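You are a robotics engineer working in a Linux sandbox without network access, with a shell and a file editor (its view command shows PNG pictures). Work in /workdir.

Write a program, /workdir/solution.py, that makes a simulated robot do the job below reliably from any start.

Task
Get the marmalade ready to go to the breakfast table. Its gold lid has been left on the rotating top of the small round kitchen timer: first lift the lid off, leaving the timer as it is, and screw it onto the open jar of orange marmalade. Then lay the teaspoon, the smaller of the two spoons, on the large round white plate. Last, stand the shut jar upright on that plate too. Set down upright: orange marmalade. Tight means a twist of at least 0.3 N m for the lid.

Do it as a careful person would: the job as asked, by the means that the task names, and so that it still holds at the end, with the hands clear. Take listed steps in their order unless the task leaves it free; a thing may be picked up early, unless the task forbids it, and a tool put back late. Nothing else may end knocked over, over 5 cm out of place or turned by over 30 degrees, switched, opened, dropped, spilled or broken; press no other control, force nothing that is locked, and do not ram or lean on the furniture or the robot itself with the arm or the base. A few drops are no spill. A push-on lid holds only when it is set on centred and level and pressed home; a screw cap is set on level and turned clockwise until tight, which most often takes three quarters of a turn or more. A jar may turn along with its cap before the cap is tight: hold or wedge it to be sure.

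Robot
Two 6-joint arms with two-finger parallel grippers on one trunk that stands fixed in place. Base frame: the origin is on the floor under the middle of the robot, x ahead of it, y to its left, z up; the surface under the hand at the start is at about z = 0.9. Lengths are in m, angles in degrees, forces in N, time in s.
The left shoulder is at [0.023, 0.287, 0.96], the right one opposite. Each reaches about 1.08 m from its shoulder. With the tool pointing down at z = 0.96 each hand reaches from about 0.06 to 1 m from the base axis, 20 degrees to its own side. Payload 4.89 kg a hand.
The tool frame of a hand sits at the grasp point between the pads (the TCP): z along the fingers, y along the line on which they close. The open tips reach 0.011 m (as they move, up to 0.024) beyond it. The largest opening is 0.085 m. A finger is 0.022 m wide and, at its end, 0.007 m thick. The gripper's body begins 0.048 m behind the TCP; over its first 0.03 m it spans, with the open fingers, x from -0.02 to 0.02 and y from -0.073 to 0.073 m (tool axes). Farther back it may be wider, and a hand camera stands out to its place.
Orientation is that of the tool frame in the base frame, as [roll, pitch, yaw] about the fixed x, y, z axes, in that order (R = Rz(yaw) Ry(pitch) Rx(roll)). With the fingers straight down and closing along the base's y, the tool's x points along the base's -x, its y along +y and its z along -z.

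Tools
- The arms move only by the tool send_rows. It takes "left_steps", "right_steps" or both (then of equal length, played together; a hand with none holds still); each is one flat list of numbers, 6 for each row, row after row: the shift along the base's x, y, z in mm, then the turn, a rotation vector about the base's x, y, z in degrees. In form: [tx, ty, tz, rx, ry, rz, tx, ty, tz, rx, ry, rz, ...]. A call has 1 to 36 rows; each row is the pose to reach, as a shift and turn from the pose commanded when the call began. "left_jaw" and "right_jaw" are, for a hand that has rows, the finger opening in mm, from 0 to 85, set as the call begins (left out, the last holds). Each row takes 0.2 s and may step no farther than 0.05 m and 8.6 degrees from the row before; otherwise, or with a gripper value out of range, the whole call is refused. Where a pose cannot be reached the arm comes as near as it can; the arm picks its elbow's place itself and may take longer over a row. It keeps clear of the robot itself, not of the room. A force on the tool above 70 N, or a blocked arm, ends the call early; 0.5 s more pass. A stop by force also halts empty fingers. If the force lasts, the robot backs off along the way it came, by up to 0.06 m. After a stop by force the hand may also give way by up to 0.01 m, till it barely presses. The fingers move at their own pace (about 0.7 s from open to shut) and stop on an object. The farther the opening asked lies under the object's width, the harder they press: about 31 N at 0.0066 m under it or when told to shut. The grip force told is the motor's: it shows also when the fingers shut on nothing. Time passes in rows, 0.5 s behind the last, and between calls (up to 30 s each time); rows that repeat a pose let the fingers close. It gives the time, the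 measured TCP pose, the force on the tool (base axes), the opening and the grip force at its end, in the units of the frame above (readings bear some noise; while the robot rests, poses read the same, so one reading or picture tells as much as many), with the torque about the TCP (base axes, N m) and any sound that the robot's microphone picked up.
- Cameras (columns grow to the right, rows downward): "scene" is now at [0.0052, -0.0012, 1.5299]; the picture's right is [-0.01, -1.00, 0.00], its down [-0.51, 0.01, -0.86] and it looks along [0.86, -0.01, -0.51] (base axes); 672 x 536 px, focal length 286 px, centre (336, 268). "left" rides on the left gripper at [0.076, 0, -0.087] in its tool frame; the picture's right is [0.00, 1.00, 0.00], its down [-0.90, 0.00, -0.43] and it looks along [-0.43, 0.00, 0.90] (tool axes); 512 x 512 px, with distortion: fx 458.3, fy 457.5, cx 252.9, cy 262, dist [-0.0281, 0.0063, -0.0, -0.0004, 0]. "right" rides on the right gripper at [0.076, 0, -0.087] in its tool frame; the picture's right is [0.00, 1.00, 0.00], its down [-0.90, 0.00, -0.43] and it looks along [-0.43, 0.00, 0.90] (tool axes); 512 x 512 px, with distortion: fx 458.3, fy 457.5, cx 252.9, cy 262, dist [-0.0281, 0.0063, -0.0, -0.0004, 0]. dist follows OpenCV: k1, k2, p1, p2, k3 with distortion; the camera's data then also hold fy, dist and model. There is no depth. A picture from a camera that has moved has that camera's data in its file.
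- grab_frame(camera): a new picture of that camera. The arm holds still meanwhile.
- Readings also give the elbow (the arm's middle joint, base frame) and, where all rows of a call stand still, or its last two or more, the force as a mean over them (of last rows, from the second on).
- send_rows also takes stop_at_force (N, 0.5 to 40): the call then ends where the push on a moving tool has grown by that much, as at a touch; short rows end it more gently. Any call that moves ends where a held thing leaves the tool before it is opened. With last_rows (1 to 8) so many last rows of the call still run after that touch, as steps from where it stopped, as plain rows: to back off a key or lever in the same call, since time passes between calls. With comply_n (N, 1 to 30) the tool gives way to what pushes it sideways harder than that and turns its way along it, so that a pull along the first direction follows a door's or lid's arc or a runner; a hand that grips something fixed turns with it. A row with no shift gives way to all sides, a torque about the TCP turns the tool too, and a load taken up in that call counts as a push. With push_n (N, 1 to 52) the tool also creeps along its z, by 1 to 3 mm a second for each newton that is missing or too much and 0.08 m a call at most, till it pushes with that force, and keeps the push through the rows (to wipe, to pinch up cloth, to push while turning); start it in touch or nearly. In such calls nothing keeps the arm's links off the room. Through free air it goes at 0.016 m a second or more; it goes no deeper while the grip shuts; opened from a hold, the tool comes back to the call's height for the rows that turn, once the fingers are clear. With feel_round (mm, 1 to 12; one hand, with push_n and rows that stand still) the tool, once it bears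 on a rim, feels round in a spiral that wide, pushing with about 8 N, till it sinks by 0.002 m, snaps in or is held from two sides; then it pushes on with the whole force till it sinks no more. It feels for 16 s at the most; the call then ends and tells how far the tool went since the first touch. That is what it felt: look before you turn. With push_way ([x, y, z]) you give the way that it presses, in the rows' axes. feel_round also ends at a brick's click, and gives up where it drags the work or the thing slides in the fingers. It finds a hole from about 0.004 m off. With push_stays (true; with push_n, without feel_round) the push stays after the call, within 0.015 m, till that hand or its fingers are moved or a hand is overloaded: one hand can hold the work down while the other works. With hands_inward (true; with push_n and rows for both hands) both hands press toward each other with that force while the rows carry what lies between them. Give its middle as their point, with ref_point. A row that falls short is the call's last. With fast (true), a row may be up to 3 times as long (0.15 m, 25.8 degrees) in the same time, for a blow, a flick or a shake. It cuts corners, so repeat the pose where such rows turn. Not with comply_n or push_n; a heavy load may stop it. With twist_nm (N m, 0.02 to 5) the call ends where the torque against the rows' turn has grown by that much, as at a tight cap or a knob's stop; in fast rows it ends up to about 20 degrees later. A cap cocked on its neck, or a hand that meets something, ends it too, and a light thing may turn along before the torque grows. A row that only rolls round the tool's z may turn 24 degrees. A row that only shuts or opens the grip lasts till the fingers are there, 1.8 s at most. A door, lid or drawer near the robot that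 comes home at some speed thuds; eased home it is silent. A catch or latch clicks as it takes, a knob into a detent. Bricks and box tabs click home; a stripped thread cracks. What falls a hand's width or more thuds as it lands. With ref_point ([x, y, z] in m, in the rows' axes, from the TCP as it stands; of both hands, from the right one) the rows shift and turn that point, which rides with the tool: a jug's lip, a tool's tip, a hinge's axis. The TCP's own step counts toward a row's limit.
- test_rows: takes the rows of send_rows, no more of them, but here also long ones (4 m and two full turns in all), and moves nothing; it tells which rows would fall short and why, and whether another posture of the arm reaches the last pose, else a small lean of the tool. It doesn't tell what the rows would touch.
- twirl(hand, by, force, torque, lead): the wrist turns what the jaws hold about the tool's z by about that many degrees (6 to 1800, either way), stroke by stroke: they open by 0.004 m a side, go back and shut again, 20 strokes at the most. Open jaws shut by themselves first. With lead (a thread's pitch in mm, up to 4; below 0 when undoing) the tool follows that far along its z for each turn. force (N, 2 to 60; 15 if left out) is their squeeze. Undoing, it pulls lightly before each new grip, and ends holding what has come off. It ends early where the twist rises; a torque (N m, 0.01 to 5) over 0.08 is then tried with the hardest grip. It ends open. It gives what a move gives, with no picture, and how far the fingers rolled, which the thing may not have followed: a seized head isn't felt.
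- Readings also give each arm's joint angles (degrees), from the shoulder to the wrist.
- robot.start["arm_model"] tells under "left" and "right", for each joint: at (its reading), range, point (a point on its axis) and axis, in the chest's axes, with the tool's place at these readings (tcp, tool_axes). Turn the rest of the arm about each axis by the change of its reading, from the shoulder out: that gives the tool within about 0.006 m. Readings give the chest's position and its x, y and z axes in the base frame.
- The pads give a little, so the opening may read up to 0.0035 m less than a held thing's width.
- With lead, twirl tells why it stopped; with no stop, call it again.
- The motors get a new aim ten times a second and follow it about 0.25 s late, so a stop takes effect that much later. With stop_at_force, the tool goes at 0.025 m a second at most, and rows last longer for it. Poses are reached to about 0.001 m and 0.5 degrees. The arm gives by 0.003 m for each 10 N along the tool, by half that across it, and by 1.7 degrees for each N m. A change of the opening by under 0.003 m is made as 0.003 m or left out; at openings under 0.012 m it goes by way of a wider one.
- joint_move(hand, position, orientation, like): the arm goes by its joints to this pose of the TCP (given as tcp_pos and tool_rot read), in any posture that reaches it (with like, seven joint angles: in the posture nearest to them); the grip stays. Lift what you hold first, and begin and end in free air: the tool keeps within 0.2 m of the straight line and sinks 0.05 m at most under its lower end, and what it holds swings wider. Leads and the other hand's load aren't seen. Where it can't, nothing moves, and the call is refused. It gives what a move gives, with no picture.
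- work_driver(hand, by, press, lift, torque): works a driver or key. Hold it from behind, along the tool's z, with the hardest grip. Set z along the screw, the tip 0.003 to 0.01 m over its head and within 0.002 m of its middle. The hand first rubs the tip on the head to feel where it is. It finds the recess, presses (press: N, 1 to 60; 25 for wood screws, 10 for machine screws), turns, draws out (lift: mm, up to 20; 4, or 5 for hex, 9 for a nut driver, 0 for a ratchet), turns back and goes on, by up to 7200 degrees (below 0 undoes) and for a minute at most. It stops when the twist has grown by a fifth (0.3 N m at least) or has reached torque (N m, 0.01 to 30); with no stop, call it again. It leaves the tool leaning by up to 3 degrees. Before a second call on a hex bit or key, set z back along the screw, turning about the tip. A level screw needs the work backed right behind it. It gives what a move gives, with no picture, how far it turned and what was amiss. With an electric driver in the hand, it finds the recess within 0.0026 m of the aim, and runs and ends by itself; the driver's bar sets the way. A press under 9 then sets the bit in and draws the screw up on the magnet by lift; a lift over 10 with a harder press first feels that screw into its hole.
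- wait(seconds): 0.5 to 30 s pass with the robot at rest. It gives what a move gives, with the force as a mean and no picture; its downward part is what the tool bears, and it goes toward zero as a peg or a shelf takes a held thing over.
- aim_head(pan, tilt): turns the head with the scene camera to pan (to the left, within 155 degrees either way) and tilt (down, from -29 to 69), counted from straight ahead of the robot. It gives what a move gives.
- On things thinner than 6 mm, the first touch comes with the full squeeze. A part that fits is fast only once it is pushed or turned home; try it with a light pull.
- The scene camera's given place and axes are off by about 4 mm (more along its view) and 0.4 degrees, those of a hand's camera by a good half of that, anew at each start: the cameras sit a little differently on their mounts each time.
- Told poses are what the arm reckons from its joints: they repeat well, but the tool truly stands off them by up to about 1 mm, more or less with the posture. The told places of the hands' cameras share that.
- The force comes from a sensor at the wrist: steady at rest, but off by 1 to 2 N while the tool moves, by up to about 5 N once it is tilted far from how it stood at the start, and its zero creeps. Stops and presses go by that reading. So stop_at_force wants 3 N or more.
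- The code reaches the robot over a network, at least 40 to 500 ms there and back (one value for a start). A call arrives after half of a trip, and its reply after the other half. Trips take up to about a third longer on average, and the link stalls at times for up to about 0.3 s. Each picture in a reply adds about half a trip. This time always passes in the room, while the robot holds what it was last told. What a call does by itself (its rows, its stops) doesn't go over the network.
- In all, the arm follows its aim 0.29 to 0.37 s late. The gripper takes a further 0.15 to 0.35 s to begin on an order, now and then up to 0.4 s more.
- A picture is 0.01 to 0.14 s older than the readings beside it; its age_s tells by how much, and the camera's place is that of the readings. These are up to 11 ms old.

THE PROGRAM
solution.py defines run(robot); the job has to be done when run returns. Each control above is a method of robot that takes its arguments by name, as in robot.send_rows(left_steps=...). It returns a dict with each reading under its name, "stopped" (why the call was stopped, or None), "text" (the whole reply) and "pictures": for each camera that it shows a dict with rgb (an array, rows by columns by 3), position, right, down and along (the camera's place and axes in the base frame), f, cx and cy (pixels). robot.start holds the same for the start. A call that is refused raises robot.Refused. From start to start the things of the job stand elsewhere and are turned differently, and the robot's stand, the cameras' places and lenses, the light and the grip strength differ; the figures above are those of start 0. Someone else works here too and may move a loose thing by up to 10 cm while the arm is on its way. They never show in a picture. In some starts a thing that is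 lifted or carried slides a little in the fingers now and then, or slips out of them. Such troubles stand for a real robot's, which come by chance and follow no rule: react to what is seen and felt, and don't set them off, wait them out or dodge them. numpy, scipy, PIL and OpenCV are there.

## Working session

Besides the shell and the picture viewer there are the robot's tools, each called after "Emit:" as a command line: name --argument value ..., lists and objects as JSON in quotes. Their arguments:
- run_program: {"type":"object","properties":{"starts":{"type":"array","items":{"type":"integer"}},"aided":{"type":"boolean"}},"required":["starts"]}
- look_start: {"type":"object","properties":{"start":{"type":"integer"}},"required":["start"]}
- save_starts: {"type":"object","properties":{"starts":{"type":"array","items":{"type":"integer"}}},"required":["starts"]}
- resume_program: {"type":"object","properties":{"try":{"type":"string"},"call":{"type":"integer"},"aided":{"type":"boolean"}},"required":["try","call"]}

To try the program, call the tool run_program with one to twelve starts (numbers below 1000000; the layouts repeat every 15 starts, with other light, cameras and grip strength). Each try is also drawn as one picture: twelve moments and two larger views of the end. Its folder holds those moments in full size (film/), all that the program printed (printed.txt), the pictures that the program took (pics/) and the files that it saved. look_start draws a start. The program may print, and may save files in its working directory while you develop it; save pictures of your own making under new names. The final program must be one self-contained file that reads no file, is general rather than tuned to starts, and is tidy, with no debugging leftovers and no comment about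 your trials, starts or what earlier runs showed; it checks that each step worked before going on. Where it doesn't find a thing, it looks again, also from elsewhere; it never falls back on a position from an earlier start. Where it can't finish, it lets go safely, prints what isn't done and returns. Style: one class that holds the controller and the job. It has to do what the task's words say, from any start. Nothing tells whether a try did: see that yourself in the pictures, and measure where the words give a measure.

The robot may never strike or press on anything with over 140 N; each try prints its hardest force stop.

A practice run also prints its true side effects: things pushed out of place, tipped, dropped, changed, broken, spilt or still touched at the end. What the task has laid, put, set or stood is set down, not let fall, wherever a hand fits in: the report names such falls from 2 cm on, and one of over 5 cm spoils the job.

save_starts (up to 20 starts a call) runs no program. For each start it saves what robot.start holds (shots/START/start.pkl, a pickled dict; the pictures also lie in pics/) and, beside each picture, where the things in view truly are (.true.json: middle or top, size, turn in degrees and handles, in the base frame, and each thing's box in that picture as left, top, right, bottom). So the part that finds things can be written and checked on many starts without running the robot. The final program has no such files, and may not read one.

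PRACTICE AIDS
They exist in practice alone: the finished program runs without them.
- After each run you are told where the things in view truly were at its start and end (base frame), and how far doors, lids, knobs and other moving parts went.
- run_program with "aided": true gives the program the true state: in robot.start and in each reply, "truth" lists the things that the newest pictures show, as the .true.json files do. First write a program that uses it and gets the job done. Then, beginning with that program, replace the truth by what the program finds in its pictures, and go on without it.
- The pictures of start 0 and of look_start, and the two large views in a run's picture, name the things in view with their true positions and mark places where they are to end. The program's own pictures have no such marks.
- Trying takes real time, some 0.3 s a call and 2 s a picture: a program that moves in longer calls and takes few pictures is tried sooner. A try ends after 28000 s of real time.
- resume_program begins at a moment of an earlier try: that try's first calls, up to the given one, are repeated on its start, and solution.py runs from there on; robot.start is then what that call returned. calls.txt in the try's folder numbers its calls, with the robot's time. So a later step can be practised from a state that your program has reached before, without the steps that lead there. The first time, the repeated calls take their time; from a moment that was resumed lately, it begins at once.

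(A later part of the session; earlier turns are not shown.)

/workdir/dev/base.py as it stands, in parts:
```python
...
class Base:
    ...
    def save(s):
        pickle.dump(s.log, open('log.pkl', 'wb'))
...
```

Emit:
run_program --starts '[9000,9001,9002,9003,9004,9005,9006,9007,9008,9009,9010,9011]' --aided false

```text
start 9000: the program ran to its end; ended at 396 s after 181 calls; force stops 0; side effects: none; picture: runs/057_start9000/film.png
truly, at the start (base frame, m): orange marmalade jar middle [0.6, -0.013, 0.951], turned 6.0 degrees; teaspoon middle [0.561, -0.205, 0.907], turned -109.0 degrees; dinner plate middle [0.85, -0.04, 0.912], turned -90.0 degrees; kitchen timer middle [0.619, 0.137, 0.917], turned -70.0 degrees; lid middle [0.619, 0.137, 0.964], turned -70.0 degrees; dial middle [0.619, 0.137, 0.948], turned to 0.0 degrees (shut 0.0, open 355.0); cutlery drawer middle [0.709, 0.15, 0.754], slid to 0.0 (shut 0.0, open 0.4); cereal bowl middle [0.915, 0.215, 0.934], turned -90.0 degrees
truly, at the end (base frame, m): orange marmalade jar middle [0.868, -0.02, 0.958], turned 6.0 degrees; teaspoon middle [0.822, -0.075, 0.913], turned 146.0 degrees; dinner plate middle [0.85, -0.04, 0.912], turned -90.0 degrees; kitchen timer middle [0.619, 0.137, 0.917], turned -70.0 degrees; tumbler middle [0.7, -0.57, 0.946], turned -90.0 degrees; dial middle [0.619, 0.137, 0.948], turned to -0.0 degrees (shut 0.0, open 355.0)
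truly, parts that move: dial turns from 0 (shut) to 355 (open) degrees: 0 at the start, 0 to 0 on the way, -0 at the end; cutlery drawer slides from 0 (shut) to 400 (open) mm: 0 at the start, 0 to 0 on the way, 0 at the end; utensil drawer slides from 0 (shut) to 400 (open) mm: 0 at the start, 0 to 0 on the way, 0 at the end; kettle lid turns from 0 (shut) to 82 (open) degrees: -0 at the start, -0 to -0 on the way, -0 at the end; kettle switch turns from 0 (shut) to 14 (open) degrees: 0 at the start, 0 to 0 on the way, 0 at the end; food cupboard door turns from 0 (shut) to 100 (open) degrees: 0 at the start, 0 to 0 on the way, 0 at the end
Done: the jar is shut tight and stands on the plate beside the teaspoon.

start 9001: the program ran to its end; ended at 416 s after 178 calls; force stops 0; side effects: none; picture: runs/057_start9001/film.png
truly, at the start (base frame, m): orange marmalade jar middle [0.596, 0.056, 0.951], turned -51.0 degrees; teaspoon middle [0.609, -0.226, 0.907], turned -115.0 degrees; dinner plate middle [0.807, 0.04, 0.912], turned 90.0 degrees; kitchen timer middle [0.659, 0.302, 0.917], turned -100.0 degrees; lid middle [0.659, 0.302, 0.964], turned -100.0 degrees; dial middle [0.659, 0.302, 0.948], turned to 0.0 degrees (shut 0.0, open 355.0); mug middle [0.79, -0.27, 0.947], turned -125.0 degrees; cutlery drawer middle [0.659, 0.25, 0.754], slid to 0.0 (shut 0.0, open 0.4); tumbler middle [0.65, -0.47, 0.946], turned -90.0 degrees; cereal bowl middle [0.865, 0.315, 0.934], turned -90.0 degrees; spoon middle [0.805, 0.435, 0.909], turned -16.0 degrees
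truly, at the end (base frame, m): orange marmalade jar middle [0.827, 0.059, 0.958], turned -52.0 degrees; teaspoon middle [0.777, 0.01, 0.914], turned -44.0 degrees; dinner plate middle [0.807, 0.04, 0.912], turned 90.0 degrees; kitchen timer middle [0.659, 0.302, 0.917], turned -100.0 degrees; tumbler middle [0.65, -0.47, 0.946], turned -90.0 degrees; dial middle [0.659, 0.302, 0.948], turned to 0.0 degrees (shut 0.0, open 355.0); dish brush middle [0.78, -0.5, 0.92], turned -82.0 degrees
truly, parts that move: dial turns from 0 (shut) to 355 (open) degrees: 0 at the start, 0 to 0 on the way, 0 at the end; cutlery drawer slides from 0 (shut) to 400 (open) mm: 0 at the start, 0 to 0 on the way, 0 at the end; kettle switch turns from 0 (shut) to 14 (open) degrees: 0 at the start, 0 to 0 on the way, 0 at the end; utensil drawer slides from 0 (shut) to 400 (open) mm: 0 at the start, 0 to 0 on the way, 0 at the end; kettle lid turns from 0 (shut) to 82 (open) degrees: -0 at the start, -0 to -0 on the way, -0 at the end; food cupboard door turns from 0 (shut) to 100 (open) degrees: 0 at the start, 0 to 0 on the way, 0 at the end
Done: the jar is shut tight and stands on the plate beside the teaspoon.

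start 9002: the program ran to its end; ended at 368 s after 164 calls; force stops 0; side effects: none; picture: runs/057_start9002/film.png
truly, at the start (base frame, m): orange marmalade jar middle [0.576, -0.028, 0.951], turned -76.0 degrees; teaspoon middle [0.632, -0.275, 0.907], turned -179.0 degrees; dinner plate middle [0.85, 0.01, 0.912], turned -90.0 degrees; kitchen timer middle [0.709, 0.227, 0.917], turned 62.0 degrees; lid middle [0.709, 0.227, 0.964], turned 62.0 degrees; dial middle [0.709, 0.227, 0.948], turned to 0.0 degrees (shut 0.0, open 355.0); mug middle [0.84, -0.32, 0.947], turned -125.0 degrees
truly, at the end (base frame, m): orange marmalade jar middle [0.872, 0.029, 0.958], turned -76.0 degrees; teaspoon middle [0.819, -0.022, 0.914], turned -46.0 degrees; dinner plate middle [0.85, 0.01, 0.912], turned -90.0 degrees; kitchen timer middle [0.709, 0.227, 0.917], turned 62.0 degrees; tumbler middle [0.7, -0.52, 0.946], turned -90.0 degrees; dial middle [0.709, 0.227, 0.948], turned to 0.0 degrees (shut 0.0, open 355.0)
truly, parts that move: dial turns from 0 (shut) to 355 (open) degrees: 0 at the start, 0 to 0 on the way, 0 at the end; cutlery drawer slides from 0 (shut) to 400 (open) mm: 0 at the start, 0 to 0 on the way, 0 at the end; utensil drawer slides from 0 (shut) to 400 (open) mm: 0 at the start, 0 to 0 on the way, 0 at the end; kettle lid turns from 0 (shut) to 82 (open) degrees: -0 at the start, -0 to -0 on the way, -0 at the end; kettle switch turns from 0 (shut) to 14 (open) degrees: 0 at the start, 0 to 0 on the way, 0 at the end; food cupboard door turns from 0 (shut) to 100 (open) degrees: 0 at the start, 0 to 0 on the way, 0 at the end
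Done: the jar is shut tight and stands on the plate beside the teaspoon.

start 9003: the program ran to its end; ended at 412 s after 180 calls; force stops 0; side effects: none; picture: runs/057_start9003/film.png
truly, at the start (base frame, m): orange marmalade jar middle [0.555, -0.029, 0.951], turned 153.0 degrees; teaspoon middle [0.597, -0.22, 0.907], turned 46.0 degrees; dinner plate middle [0.8, 0.01, 0.912], turned -90.0 degrees; kitchen timer middle [0.54, 0.231, 0.917], turned -23.0 degrees; lid middle [0.54, 0.231, 0.964], turned -23.0 degrees; dial middle [0.54, 0.231, 0.948], turned to 0.0 degrees (shut 0.0, open 355.0); mug middle [0.79, -0.32, 0.947], turned -125.0 degrees; tumbler middle [0.65, -0.52, 0.946], turned -90.0 degrees
truly, at the end (base frame, m): orange marmalade jar middle [0.816, 0.033, 0.958], turned 154.0 degrees; teaspoon middle [0.773, -0.024, 0.913], turned 143.0 degrees; dinner plate middle [0.8, 0.01, 0.912], turned -90.0 degrees; kitchen timer middle [0.54, 0.231, 0.917], turned -23.0 degrees; tumbler middle [0.65, -0.52, 0.946], turned -90.0 degrees; dial middle [0.54, 0.231, 0.948], turned to -0.0 degrees (shut 0.0, open 355.0); dish brush middle [0.78, -0.55, 0.92], turned -82.0 degrees
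truly, parts that move: dial turns from 0 (shut) to 355 (open) degrees: 0 at the start, 0 to 0 on the way, -0 at the end; cutlery drawer slides from 0 (shut) to 400 (open) mm: 0 at the start, 0 to 0 on the way, 0 at the end; kettle switch turns from 0 (shut) to 14 (open) degrees: 0 at the start, 0 to 0 on the way, 0 at the end; utensil drawer slides from 0 (shut) to 400 (open) mm: 0 at the start, 0 to 0 on the way, 0 at the end; kettle lid turns from 0 (shut) to 82 (open) degrees: -0 at the start, -0 to -0 on the way, -0 at the end; food cupboard door turns from 0 (shut) to 100 (open) degrees: 0 at the start, 0 to 0 on the way, 0 at the end
Done: the jar is shut tight and stands on the plate beside the teaspoon.

start 9004: the program ran to its end; ended at 425 s after 183 calls; force stops 0; side effects: none; picture: runs/057_start9004/film.png
truly, at the start (base frame, m): orange marmalade jar middle [0.594, -0.023, 0.951], turned 14.0 degrees; teaspoon middle [0.57, -0.265, 0.907], turned 134.0 degrees; dinner plate middle [0.85, -0.04, 0.912], turned -90.0 degrees; kitchen timer middle [0.675, 0.235, 0.917], turned 143.0 degrees; lid middle [0.675, 0.235, 0.964], turned 143.0 degrees; dial middle [0.675, 0.235, 0.948], turned to 0.0 degrees (shut 0.0, open 355.0); mug middle [0.84, -0.37, 0.947], turned -125.0 degrees; tumbler middle [0.7, -0.57, 0.946], turned -90.0 degrees; cereal bowl middle [0.915, 0.215, 0.934], turned -90.0 degrees; spoon middle [0.855, 0.335, 0.909], turned -16.0 degrees; dish brush middle [0.83, -0.6, 0.92], turned -82.0 degrees; cutlery drawer middle [0.709, 0.15, 0.754], slid to 0.0 (shut 0.0, open 0.4); kettle switch middle [1.003, -0.325, 0.938], turned to 0.0 degrees (shut 0.0, open 14.0); mug middle [1.0, -0.468, 0.947],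 turned -90.0 degrees; fork middle [0.875, 0.425, 0.911], turned 18.0 degrees
truly, at the end (base frame, m): orange marmalade jar middle [0.869, -0.022, 0.958], turned 14.0 degrees; teaspoon middle [0.817, -0.068, 0.915], turned -46.0 degrees; dinner plate middle [0.85, -0.04, 0.912], turned -90.0 degrees; kitchen timer middle [0.675, 0.235, 0.917], turned 143.0 degrees; tumbler middle [0.7, -0.57, 0.946], turned -90.0 degrees; dial middle [0.675, 0.235, 0.948], turned to 0.0 degrees (shut 0.0, open 355.0)
truly, parts that move: dial turns from 0 (shut) to 355 (open) degrees: 0 at the start, 0 to 0 on the way, 0 at the end; cutlery drawer slides from 0 (shut) to 400 (open) mm: 0 at the start, 0 to 0 on the way, 0 at the end; kettle switch turns from 0 (shut) to 14 (open) degrees: 0 at the start, 0 to 0 on the way, 0 at the end; utensil drawer slides from 0 (shut) to 400 (open) mm: 0 at the start, 0 to 0 on the way, 0 at the end; kettle lid turns from 0 (shut) to 82 (open) degrees: -0 at the start, -0 to -0 on the way, -0 at the end; food cupboard door turns from 0 (shut) to 100 (open) degrees: 0 at the start, 0 to 0 on the way, 0 at the end
Done: the jar is shut tight and stands on the plate beside the teaspoon.

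start 9005: the program ran to its end; ended at 442 s after 210 calls; force stops 0; side effects: none; picture: runs/057_start9005/film.png
truly, at the start (base frame, m): orange marmalade jar middle [0.484, -0.084, 0.951], turned -122.0 degrees; teaspoon middle [0.566, -0.103, 0.907], turned -90.0 degrees; dinner plate middle [0.75, -0.04, 0.912], turned -90.0 degrees; kitchen timer middle [0.493, 0.117, 0.917], turned -146.0 degrees; lid middle [0.493, 0.117, 0.964], turned -146.0 degrees; dial middle [0.493, 0.117, 0.948], turned to 0.0 degrees (shut 0.0, open 355.0); mug middle [0.74, -0.37, 0.947], turned -125.0 degrees; tumbler middle [0.6, -0.57, 0.946], turned -90.0 degrees; cereal bowl middle [0.815, 0.215, 0.934], turned -90.0 degrees; spoon middle [0.755, 0.335, 0.909], turned -16.0 degrees; kettle switch middle [0.903, -0.326, 0.938], turned to 0.0 degrees (shut 0.0, open 14.0); cutlery drawer middle [0.609, 0.15, 0.754], slid to 0.0 (shut 0.0, open 0.4); mug middle [0.9, -0.468, 0.947], turned -90.0 degrees
truly, at the end (base frame, m): orange marmalade jar middle [0.767, -0.018, 0.958], turned -121.0 degrees; teaspoon middle [0.726, -0.075, 0.914], turned 143.0 degrees; dinner plate middle [0.75, -0.04, 0.912], turned -90.0 degrees; kitchen timer middle [0.493, 0.117, 0.917], turned -146.0 degrees; tumbler middle [0.6, -0.57, 0.946], turned -90.0 degrees; mug middle [0.74, -0.37, 0.947], turned -125.0 degrees; milk pan middle [0.76, 0.62, 0.949], turned 90.0 degrees; dish brush middle [0.73, -0.6, 0.92], turned -82.0 degrees; dial middle [0.493, 0.117, 0.948], turned to 0.0 degrees (shut 0.0, open 355.0)
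truly, parts that move: dial turns from 0 (shut) to 355 (open) degrees: 0 at the start, 0 to 0 on the way, 0 at the end; kettle switch turns from 0 (shut) to 14 (open) degrees: 0 at the start, 0 to 0 on the way, 0 at the end; cutlery drawer slides from 0 (shut) to 400 (open) mm: 0 at the start, 0 to 0 on the way, 0 at the end; utensil drawer slides from 0 (shut) to 400 (open) mm: 0 at the start, 0 to 0 on the way, 0 at the end; kettle lid turns from 0 (shut) to 82 (open) degrees: -0 at the start, -0 to -0 on the way, -0 at the end
Done: the jar is shut tight and stands on the plate beside the teaspoon.

start 9006: the program ran to its end; ended at 407 s after 171 calls; force stops 0; side effects: none; picture: runs/057_start9006/film.png
truly, at the start (base frame, m): orange marmalade jar middle [0.572, 0.012, 0.951], turned -131.0 degrees; teaspoon middle [0.646, -0.27, 0.907], turned 118.0 degrees; dinner plate middle [0.85, 0.01, 0.912], turned -90.0 degrees; kitchen timer middle [0.719, 0.273, 0.917], turned -64.0 degrees; lid middle [0.719, 0.273, 0.964], turned -65.0 degrees; dial middle [0.719, 0.273, 0.948], turned to 0.0 degrees (shut 0.0, open 355.0)
truly, at the end (base frame, m): orange marmalade jar middle [0.866, 0.032, 0.958], turned -130.0 degrees; teaspoon middle [0.828, -0.023, 0.914], turned 143.0 degrees; dinner plate middle [0.85, 0.01, 0.912], turned -90.0 degrees; kitchen timer middle [0.719, 0.273, 0.917], turned -64.0 degrees; tumbler middle [0.7, -0.52, 0.946], turned -90.0 degrees; dial middle [0.719, 0.273, 0.948], turned to -0.0 degrees (shut 0.0, open 355.0)
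truly, parts that move: dial turns from 0 (shut) to 355 (open) degrees: 0 at the start, 0 to 0 on the way, -0 at the end; cutlery drawer slides from 0 (shut) to 400 (open) mm: 0 at the start, 0 to 0 on the way, 0 at the end; utensil drawer slides from 0 (shut) to 400 (open) mm: 0 at the start, 0 to 0 on the way, 0 at the end; kettle lid turns from 0 (shut) to 82 (open) degrees: -0 at the start, -0 to -0 on the way, -0 at the end; kettle switch turns from 0 (shut) to 14 (open) degrees: 0 at the start, 0 to 0 on the way, 0 at the end; food cupboard door turns from 0 (shut) to 100 (open) degrees: 0 at the start, 0 to 0 on the way, 0 at the end
Done: the jar is shut tight and stands on the plate beside the teaspoon.

start 9007: the program ran to its end; ended at 398 s after 181 calls; force stops 0; side effects: none; picture: runs/057_start9007/film.png
truly, at the start (base frame, m): orange marmalade jar middle [0.471, 0.079, 0.951], turned 73.0 degrees; teaspoon middle [0.481, -0.085, 0.907], turned 40.0 degrees; dinner plate middle [0.717, -0.017, 0.912], turned 87.0 degrees; kitchen timer middle [0.609, 0.324, 0.917], turned 61.0 degrees; lid middle [0.609, 0.324, 0.964], turned 60.0 degrees; dial middle [0.609, 0.324, 0.948], turned to 0.0 degrees (shut 0.0, open 355.0); mug middle [0.74, -0.27, 0.947], turned -125.0 degrees; cereal bowl middle [0.815, 0.315, 0.934], turned -90.0 degrees; spoon middle [0.755, 0.435, 0.909], turned -16.0 degrees
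truly, at the end (base frame, m): orange marmalade jar middle [0.733, 0.003, 0.958], turned 72.0 degrees; teaspoon middle [0.691, -0.05, 0.913], turned -41.0 degrees; dinner plate middle [0.717, -0.017, 0.912], turned 88.0 degrees; kitchen timer middle [0.609, 0.324, 0.917], turned 61.0 degrees; tumbler middle [0.6, -0.47, 0.946], turned -90.0 degrees; dial middle [0.609, 0.324, 0.948], turned to 0.0 degrees (shut 0.0, open 355.0); dish brush middle [0.73, -0.5, 0.92], turned -82.0 degrees; spoon middle [0.755, 0.435, 0.909], turned -16.0 degrees; milk pan middle [0.76, 0.72, 0.949], turned 90.0 degrees; mug middle [0.74, -0.27, 0.947], turned -125.0 degrees
truly, parts that move: dial turns from 0 (shut) to 355 (open) degrees: 0 at the start, 0 to 0 on the way, 0 at the end; cutlery drawer slides from 0 (shut) to 400 (open) mm: 0 at the start, 0 to 0 on the way, 0 at the end; utensil drawer slides from 0 (shut) to 400 (open) mm: 0 at the start, 0 to 0 on the way, 0 at the end; kettle lid turns from 0 (shut) to 82 (open) degrees: -0 at the start, -0 to -0 on the way, -0 at the end; kettle switch turns from 0 (shut) to 14 (open) degrees: 0 at the start, 0 to 0 on the way, 0 at the end; food cupboard door turns from 0 (shut) to 100 (open) degrees: 0 at the start, 0 to 0 on the way, 0 at the end
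Done: the jar is shut tight and stands on the plate beside the teaspoon.

start 9008: the program ran to its end; ended at 408 s after 162 calls; force stops 0; side effects: none; picture: runs/057_start9008/film.png
truly, at the start (base frame, m): orange marmalade jar middle [0.585, 0.029, 0.951], turned -118.0 degrees; teaspoon middle [0.697, -0.206, 0.907], turned 119.0 degrees; dinner plate middle [0.85, 0.06, 0.912], turned -90.0 degrees; kitchen timer middle [0.756, 0.274, 0.917], turned 95.0 degrees; lid middle [0.756, 0.274, 0.964], turned 95.0 degrees; dial middle [0.756, 0.274, 0.948], turned to 0.0 degrees (shut 0.0, open 355.0); mug middle [0.84, -0.27, 0.947], turned -125.0 degrees; tumbler middle [0.7, -0.47, 0.946], turned -90.0 degrees; cereal bowl middle [0.915, 0.315, 0.934], turned -90.0 degrees; spoon middle [0.855, 0.435, 0.909], turned -16.0 degrees
truly, at the end (base frame, m): orange marmalade jar middle [0.868, 0.083, 0.958], turned -119.0 degrees; teaspoon middle [0.827, 0.027, 0.914], turned 144.0 degrees; dinner plate middle [0.85, 0.06, 0.912], turned -90.0 degrees; kitchen timer middle [0.756, 0.274, 0.917], turned 95.0 degrees; tumbler middle [0.7, -0.47, 0.946], turned -90.0 degrees; dial middle [0.756, 0.274, 0.948], turned to 0.0 degrees (shut 0.0, open 355.0)
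truly, parts that move: dial turns from 0 (shut) to 355 (open) degrees: 0 at the start, 0 to 0 on the way, 0 at the end; cutlery drawer slides from 0 (shut) to 400 (open) mm: 0 at the start, 0 to 0 on the way, 0 at the end; kettle switch turns from 0 (shut) to 14 (open) degrees: 0 at the start, 0 to 0 on the way, 0 at the end; utensil drawer slides from 0 (shut) to 400 (open) mm: 0 at the start, 0 to 0 on the way, 0 at the end; kettle lid turns from 0 (shut) to 82 (open) degrees: -0 at the start, -0 to -0 on the way, -0 at the end
Done: the jar is shut tight and stands on the plate beside the teaspoon.

start 9009: the program ran to its end; ended at 366 s after 162 calls; force stops 0; side effects: none; picture: runs/057_start9009/film.png
truly, at the start (base frame, m): orange marmalade jar middle [0.545, 0.013, 0.951], turned -72.0 degrees; teaspoon middle [0.538, -0.17, 0.907], turned -80.0 degrees; dinner plate middle [0.788, -0.048, 0.912], turned 5.0 degrees; kitchen timer middle [0.68, 0.225, 0.917], turned 75.0 degrees; lid middle [0.68, 0.225, 0.964], turned 75.0 degrees; dial middle [0.68, 0.225, 0.948], turned to 0.0 degrees (shut 0.0, open 355.0); mug middle [0.79, -0.32, 0.947], turned -125.0 degrees; tumbler middle [0.65, -0.52, 0.946], turned -90.0 degrees; cereal bowl middle [0.865, 0.265, 0.934], turned -90.0 degrees; spoon middle [0.805, 0.385, 0.909], turned -16.0 degrees; cutlery drawer middle [0.659, 0.2, 0.754], slid to 0.0 (shut 0.0, open 0.4)
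truly, at the end (base frame, m): orange marmalade jar middle [0.804, -0.028, 0.958], turned -72.0 degrees; teaspoon middle [0.759, -0.081, 0.913], turned -45.0 degrees; dinner plate middle [0.788, -0.048, 0.912], turned 5.0 degrees; kitchen timer middle [0.68, 0.225, 0.917], turned 75.0 degrees; tumbler middle [0.65, -0.52, 0.946], turned -90.0 degrees; dial middle [0.68, 0.225, 0.948], turned to 0.0 degrees (shut 0.0, open 355.0); dish brush middle [0.78, -0.55, 0.92], turned -82.0 degrees
truly, parts that move: dial turns from 0 (shut) to 355 (open) degrees: 0 at the start, 0 to 0 on the way, 0 at the end; cutlery drawer slides from 0 (shut) to 400 (open) mm: 0 at the start, 0 to 0 on the way, 0 at the end; utensil drawer slides from 0 (shut) to 400 (open) mm: 0 at the start, 0 to 0 on the way, 0 at the end; kettle lid turns from 0 (shut) to 82 (open) degrees: -0 at the start, -0 to -0 on the way, -0 at the end; kettle switch turns from 0 (shut) to 14 (open) degrees: 0 at the start, 0 to 0 on the way, 0 at the end; food cupboard door turns from 0 (shut) to 100 (open) degrees: 0 at the start, 0 to 0 on the way, 0 at the end
Done: the jar is shut tight and stands on the plate beside the teaspoon.

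start 9010: the program ran to its end; ended at 348 s after 162 calls; force stops 0; side effects: none; picture: runs/057_start9010/film.png
truly, at the start (base frame, m): orange marmalade jar middle [0.499, 0.128, 0.951], turned 5.0 degrees; teaspoon middle [0.45, -0.196, 0.907], turned -69.0 degrees; dinner plate middle [0.75, 0.06, 0.912], turned -90.0 degrees; kitchen timer middle [0.44, 0.299, 0.917], turned -82.0 degrees; lid middle [0.44, 0.299, 0.964], turned -82.0 degrees; dial middle [0.44, 0.299, 0.948], turned to 0.0 degrees (shut 0.0, open 355.0)
truly, at the end (base frame, m): orange marmalade jar middle [0.763, 0.08, 0.958], turned 5.0 degrees; teaspoon middle [0.723, 0.021, 0.915], turned -35.0 degrees; dinner plate middle [0.75, 0.06, 0.912], turned -90.0 degrees; kitchen timer middle [0.44, 0.299, 0.917], turned -82.0 degrees; dial middle [0.44, 0.299, 0.948], turned to 0.0 degrees (shut 0.0, open 355.0); tumbler middle [0.6, -0.47, 0.946], turned -90.0 degrees; dish brush middle [0.73, -0.5, 0.92], turned -82.0 degrees; spoon middle [0.755, 0.435, 0.909], turned -16.0 degrees; mug middle [0.74, -0.27, 0.947], turned -125.0 degrees; milk pan middle [0.76, 0.72, 0.949], turned 90.0 degrees
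truly, parts that move: dial turns from 0 (shut) to 355 (open) degrees: 0 at the start, 0 to 0 on the way, 0 at the end; cutlery drawer slides from 0 (shut) to 400 (open) mm: 0 at the start, 0 to 0 on the way, 0 at the end; utensil drawer slides from 0 (shut) to 400 (open) mm: 0 at the start, 0 to 0 on the way, 0 at the end; kettle lid turns from 0 (shut) to 82 (open) degrees: -0 at the start, -0 to -0 on the way, -0 at the end; kettle switch turns from 0 (shut) to 14 (open) degrees: 0 at the start, 0 to 0 on the way, 0 at the end; food cupboard door turns from 0 (shut) to 100 (open) degrees: 0 at the start, 0 to 0 on the way, 0 at the end
Done: the jar is shut tight and stands on the plate beside the teaspoon.

start 9011: the program ran to its end; ended at 348 s after 162 calls; force stops 0; side effects: none; picture: runs/057_start9011/film.png
truly, at the start (base frame, m): orange marmalade jar middle [0.577, 0.009, 0.951], turned -8.0 degrees; teaspoon middle [0.556, -0.243, 0.907], turned 75.0 degrees; dinner plate middle [0.8, 0.01, 0.912], turned -90.0 degrees; kitchen timer middle [0.493, 0.21, 0.917], turned -141.0 degrees; lid middle [0.493, 0.21, 0.964], turned -141.0 degrees; dial middle [0.493, 0.21, 0.948], turned to 0.0 degrees (shut 0.0, open 355.0); mug middle [0.79, -0.32, 0.947], turned -125.0 degrees; tumbler middle [0.65, -0.52, 0.946], turned -90.0 degrees; cereal bowl middle [0.865, 0.265, 0.934], turned -90.0 degrees
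truly, at the end (base frame, m): orange marmalade jar middle [0.819, 0.031, 0.958], turned -7.0 degrees; teaspoon middle [0.772, -0.023, 0.913], turned -43.0 degrees; dinner plate middle [0.8, 0.01, 0.912], turned -90.0 degrees; kitchen timer middle [0.492, 0.21, 0.917], turned -141.0 degrees; tumbler middle [0.65, -0.52, 0.946], turned -90.0 degrees; dial middle [0.492, 0.21, 0.948], turned to 0.0 degrees (shut 0.0, open 355.0); dish brush middle [0.78, -0.55, 0.92], turned -82.0 degrees
truly, parts that move: dial turns from 0 (shut) to 355 (open) degrees: 0 at the start, 0 to 0 on the way, 0 at the end; cutlery drawer slides from 0 (shut) to 400 (open) mm: 0 at the start, 0 to 0 on the way, 0 at the end; kettle switch turns from 0 (shut) to 14 (open) degrees: 0 at the start, 0 to 0 on the way, 0 at the end; utensil drawer slides from 0 (shut) to 400 (open) mm: 0 at the start, 0 to 0 on the way, 0 at the end; kettle lid turns from 0 (shut) to 82 (open) degrees: -0 at the start, -0 to -0 on the way, -0 at the end; food cupboard door turns from 0 (shut) to 100 (open) degrees: 0 at the start, 0 to 0 on the way, 0 at the end
Done: the jar is shut tight and stands on the plate beside the teaspoon.
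```

```bash
cd /workdir && for s in $(seq 9000 9011); do d=runs/057_start$s; echo -n "$s: "; ls $d/pics | grep png | sed -E 's/^[0-9]+_(.).*/\1/' | tr -d '\n'; echo; done; ls runs/057_start9000; head -5 runs/057_start9000/calls.txt
```

```text
9000: lrsslllllllllsllllllllsrssrrrsrsrrrsssrsrslsllllllllssslslllll
9001: lrsslllllllllsllllllllsrssrrrsrsrrrsssrsrslsllllllllssslslllll
9002: lrsslllllllllsllllllllsrssrrrsssrsrslsllllllllssslslllll
9003: lrsslllllllllsllllllllsrssrrrsrsrrrrsssrsrslsllllllllssslslllll
9004: lrsslllllllllsllllllllsrssrrrsrsrrrrsssrsrslsllllllllssslslllll
9005: lrsslllllllllsllllllllsrssrrlllllsrsrrrsrsrrrsssrsrslsllllllllssslslllll
9006: lrsslllllllllsllllllllllsrssrrrsssrsrslsllllllllssslslllll
9007: lrsslllllllllsllllllllsrssrrrsrsrrrrsssrsrslsllllllllssslslllll
9008: lrsslllllllllsllllllllsrssrrrsssrsrslsllllllllssslslllll
9009: lrsslllllllllsllllllllsrssrrrsssrsrslsllllllllssslslllll
9010: lrsslllllllllsllllllllsrssrrrsssrsrslsllllllllssslslllll
9011: lrsslllllllllsllllllllsrssrrrsssrsrslsllllllllssslslllll
calls.txt
film
film.png
pics
printed.txt
solution.py
1 1.2 s aim_head
2 4.7 s send_rows
3 7.8 s send_rows
4 7.8 s grab_frame
5 12.3 s send_rows
```

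View /workdir/runs/057_start9005/film.png

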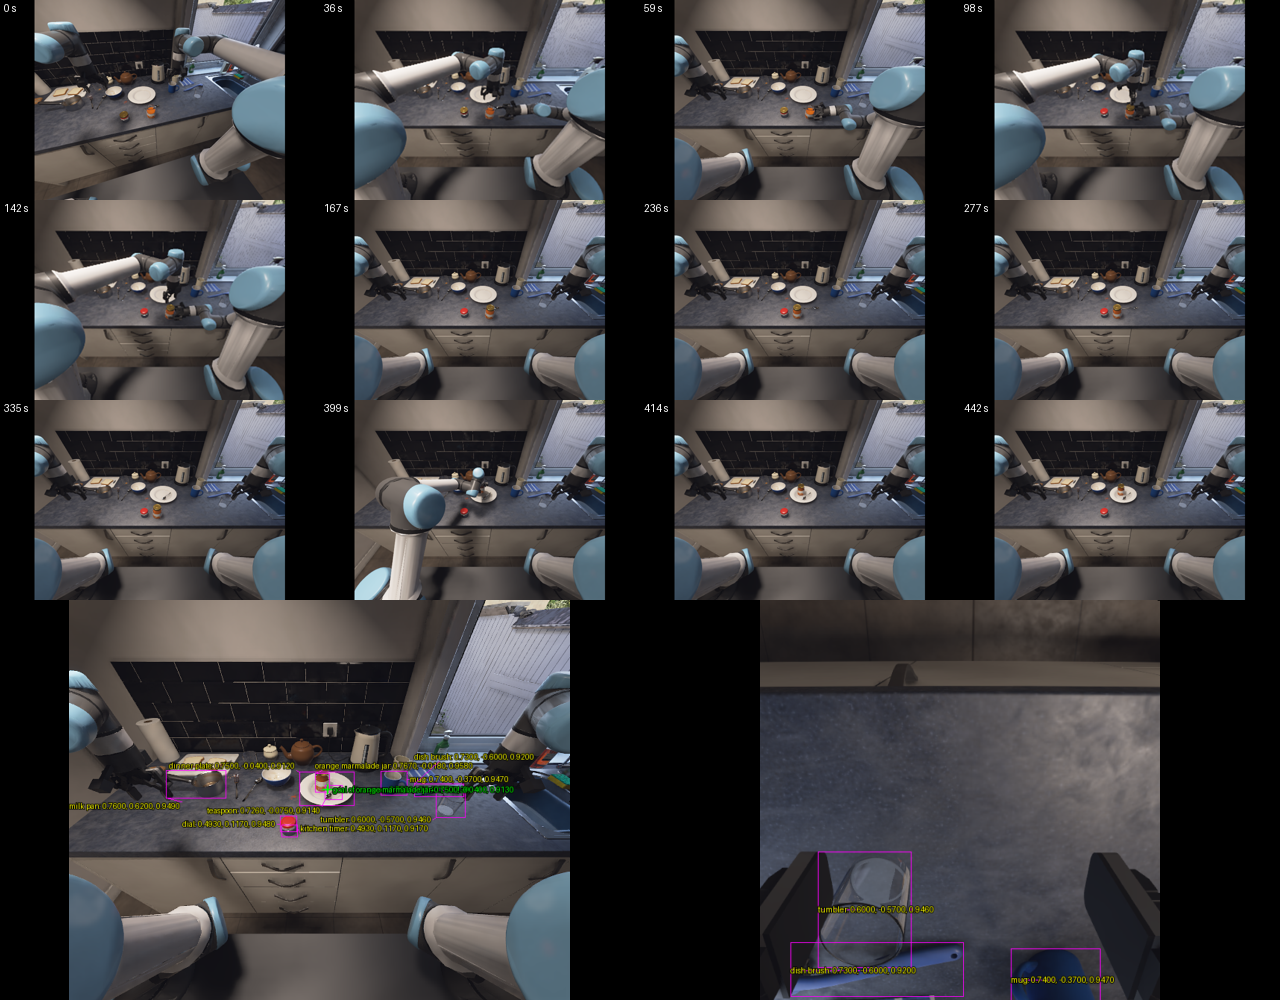

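```bash
cd /workdir && cat > dev/retry_mont.py <<'EOF'
import sys,glob
from PIL import Image, ImageDraw
run=sys.argv[1]; cam=sys.argv[2]; a,b=int(sys.argv[3]),int(sys.argv[4]); starts=sys.argv[5:]
S=150
im=Image.new('RGB',(S*(b-a),S*len(starts)))
d=ImageDraw.Draw(im)
for i,s in enumerate(starts):
    fs=sorted(glob.glob(f'runs/{run}_start{s}/pics/*_{cam}.png'))[a:b]
    for j,f in enumerate(fs):
        im.paste(Image.open(f).convert('RGB').resize((S,S)),(j*S,i*S))
        d.text((j*S+2,i*S+2),s+' '+f.split('/')[-1][:3],fill='yellow')
im.save('dev/retry.png')
EOF
python3 dev/retry_mont.py 057 right 2 13 9000 9001 9003 9004 9005 9007
```

```text
(no output)
```

View /workdir/dev/retry.png

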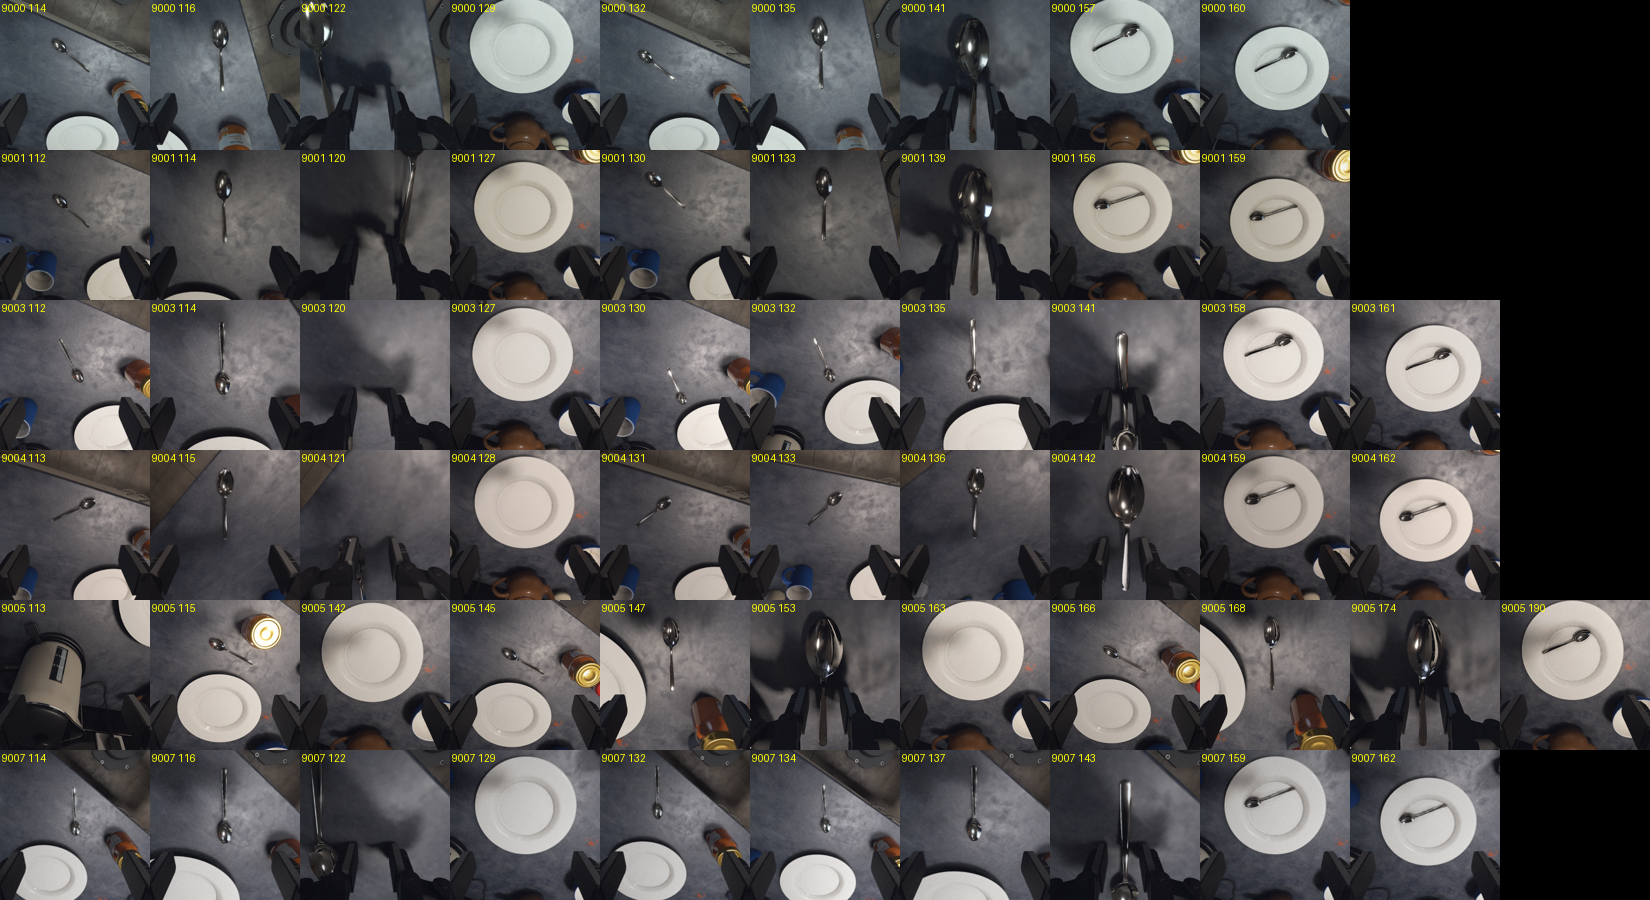

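```bash
cd /workdir && sed -n 146,166p runs/057_start9005/calls.txt; echo; sed -n 30,75p runs/057_start9006/calls.txt | tr '\n' ';'; python3 dev/retry_mont.py 057 left 8 21 9006 9008
```

```text
146 307.4 s send_rows
147 309.0 s send_rows
148 312.1 s send_rows
149 318.9 s send_rows
150 321.5 s send_rows
151 321.6 s grab_frame
152 325.9 s send_rows
153 325.9 s grab_frame
154 327.5 s send_rows
155 329.5 s send_rows
156 330.9 s send_rows
157 335.4 s send_rows
158 335.4 s grab_frame
159 340.2 s send_rows
160 340.2 s grab_frame
161 340.4 s grab_frame
162 341.9 s send_rows
163 341.9 s grab_frame
164 348.4 s send_rows
165 348.5 s grab_frame
166 353.5 s send_rows

30 70.9 s send_rows;31 71.2 s grab_frame;32 75.0 s send_rows;33 75.2 s grab_frame;34 79.1 s send_rows;35 79.3 s grab_frame;36 81.2 s send_rows;37 83.6 s send_rows;38 83.9 s grab_frame;39 86.3 s send_rows;40 89.9 s send_rows;41 95.2 s send_rows;42 97.8 s send_rows;43 98.0 s grab_frame;44 100.1 s send_rows;45 102.7 s send_rows;46 102.9 s grab_frame;47 109.6 s send_rows;48 111.0 s send_rows;49 112.8 s send_rows;50 114.2 s send_rows;51 116.5 s send_rows;52 121.6 s send_rows;53 123.2 s send_rows;54 123.5 s grab_frame;55 127.3 s send_rows;56 127.6 s grab_frame;57 131.4 s send_rows;58 131.7 s grab_frame;59 135.5 s send_rows;60 139.9 s send_rows;61 143.0 s send_rows;62 145.3 s send_rows;63 146.5 s send_rows;64 147.8 s send_rows;65 149.1 s send_rows;66 150.4 s send_rows;67 151.7 s send_rows;68 152.9 s send_rows;69 154.2 s send_rows;70 155.4 s send_rows;71 156.7 s send_rows;72 157.9 s send_rows;73 159.2 s send_rows;74 160.4 s send_rows;75 161.7 s send_rows;
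```

View /workdir/dev/retry.png

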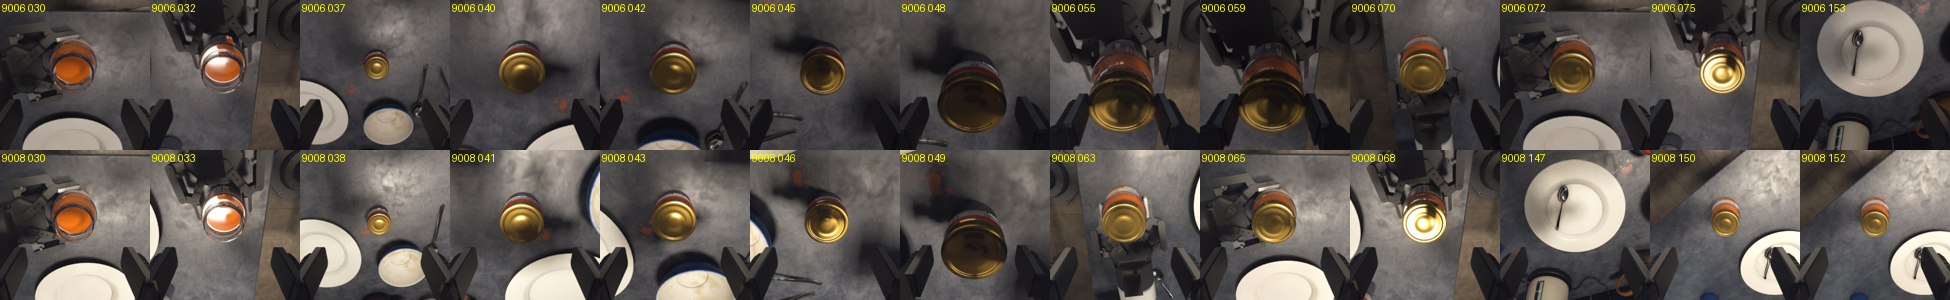

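```bash
cd /workdir && sed -n 118,146p runs/057_start9005/calls.txt | tr '\n' ';'; echo; ls runs/057_start9005/pics | grep png | sed -n 28,48p | tr '\n' ' '; echo; sed -n 88,112p runs/057_start9008/calls.txt | tr '\n' ';'
```

```text
118 243.2 s send_rows;119 243.3 s grab_frame;120 252.2 s send_rows;121 252.2 s grab_frame;122 255.6 s send_rows;123 261.6 s send_rows;124 263.7 s send_rows;125 265.0 s send_rows;126 265.0 s grab_frame;127 266.8 s send_rows;128 268.1 s send_rows;129 269.6 s send_rows;130 271.8 s send_rows;131 273.1 s send_rows;132 276.9 s send_rows;133 277.0 s grab_frame;134 281.7 s send_rows;135 281.8 s grab_frame;136 281.9 s grab_frame;137 284.4 s send_rows;138 284.5 s grab_frame;139 293.2 s send_rows;140 293.2 s grab_frame;141 295.9 s send_rows;142 301.9 s send_rows;143 304.3 s send_rows;144 305.5 s send_rows;145 305.6 s grab_frame;146 307.4 s send_rows;
115_right.png 119_left.png 121_left.png 123_left.png 126_left.png 128_left.png 140_scene.png 142_right.png 143_scene.png 145_right.png 147_right.png 153_right.png 161_scene.png 163_right.png 164_scene.png 166_right.png 168_right.png 174_right.png 181_scene.png 183_scene.png 188_scene.png 
88 202.2 s grab_frame;89 215.3 s send_rows;90 215.6 s grab_frame;91 225.0 s send_rows;92 225.4 s grab_frame;93 229.3 s send_rows;94 235.7 s send_rows;95 238.2 s send_rows;96 239.8 s send_rows;97 240.2 s grab_frame;98 242.5 s send_rows;99 244.5 s send_rows;100 250.9 s send_rows;101 258.1 s send_rows;102 261.7 s send_rows;103 262.0 s grab_frame;104 266.8 s send_rows;105 267.2 s grab_frame;106 269.2 s send_rows;107 271.8 s send_rows;108 273.6 s send_rows;109 279.4 s send_rows;110 279.8 s grab_frame;111 285.5 s send_rows;112 285.8 s grab_frame;
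```

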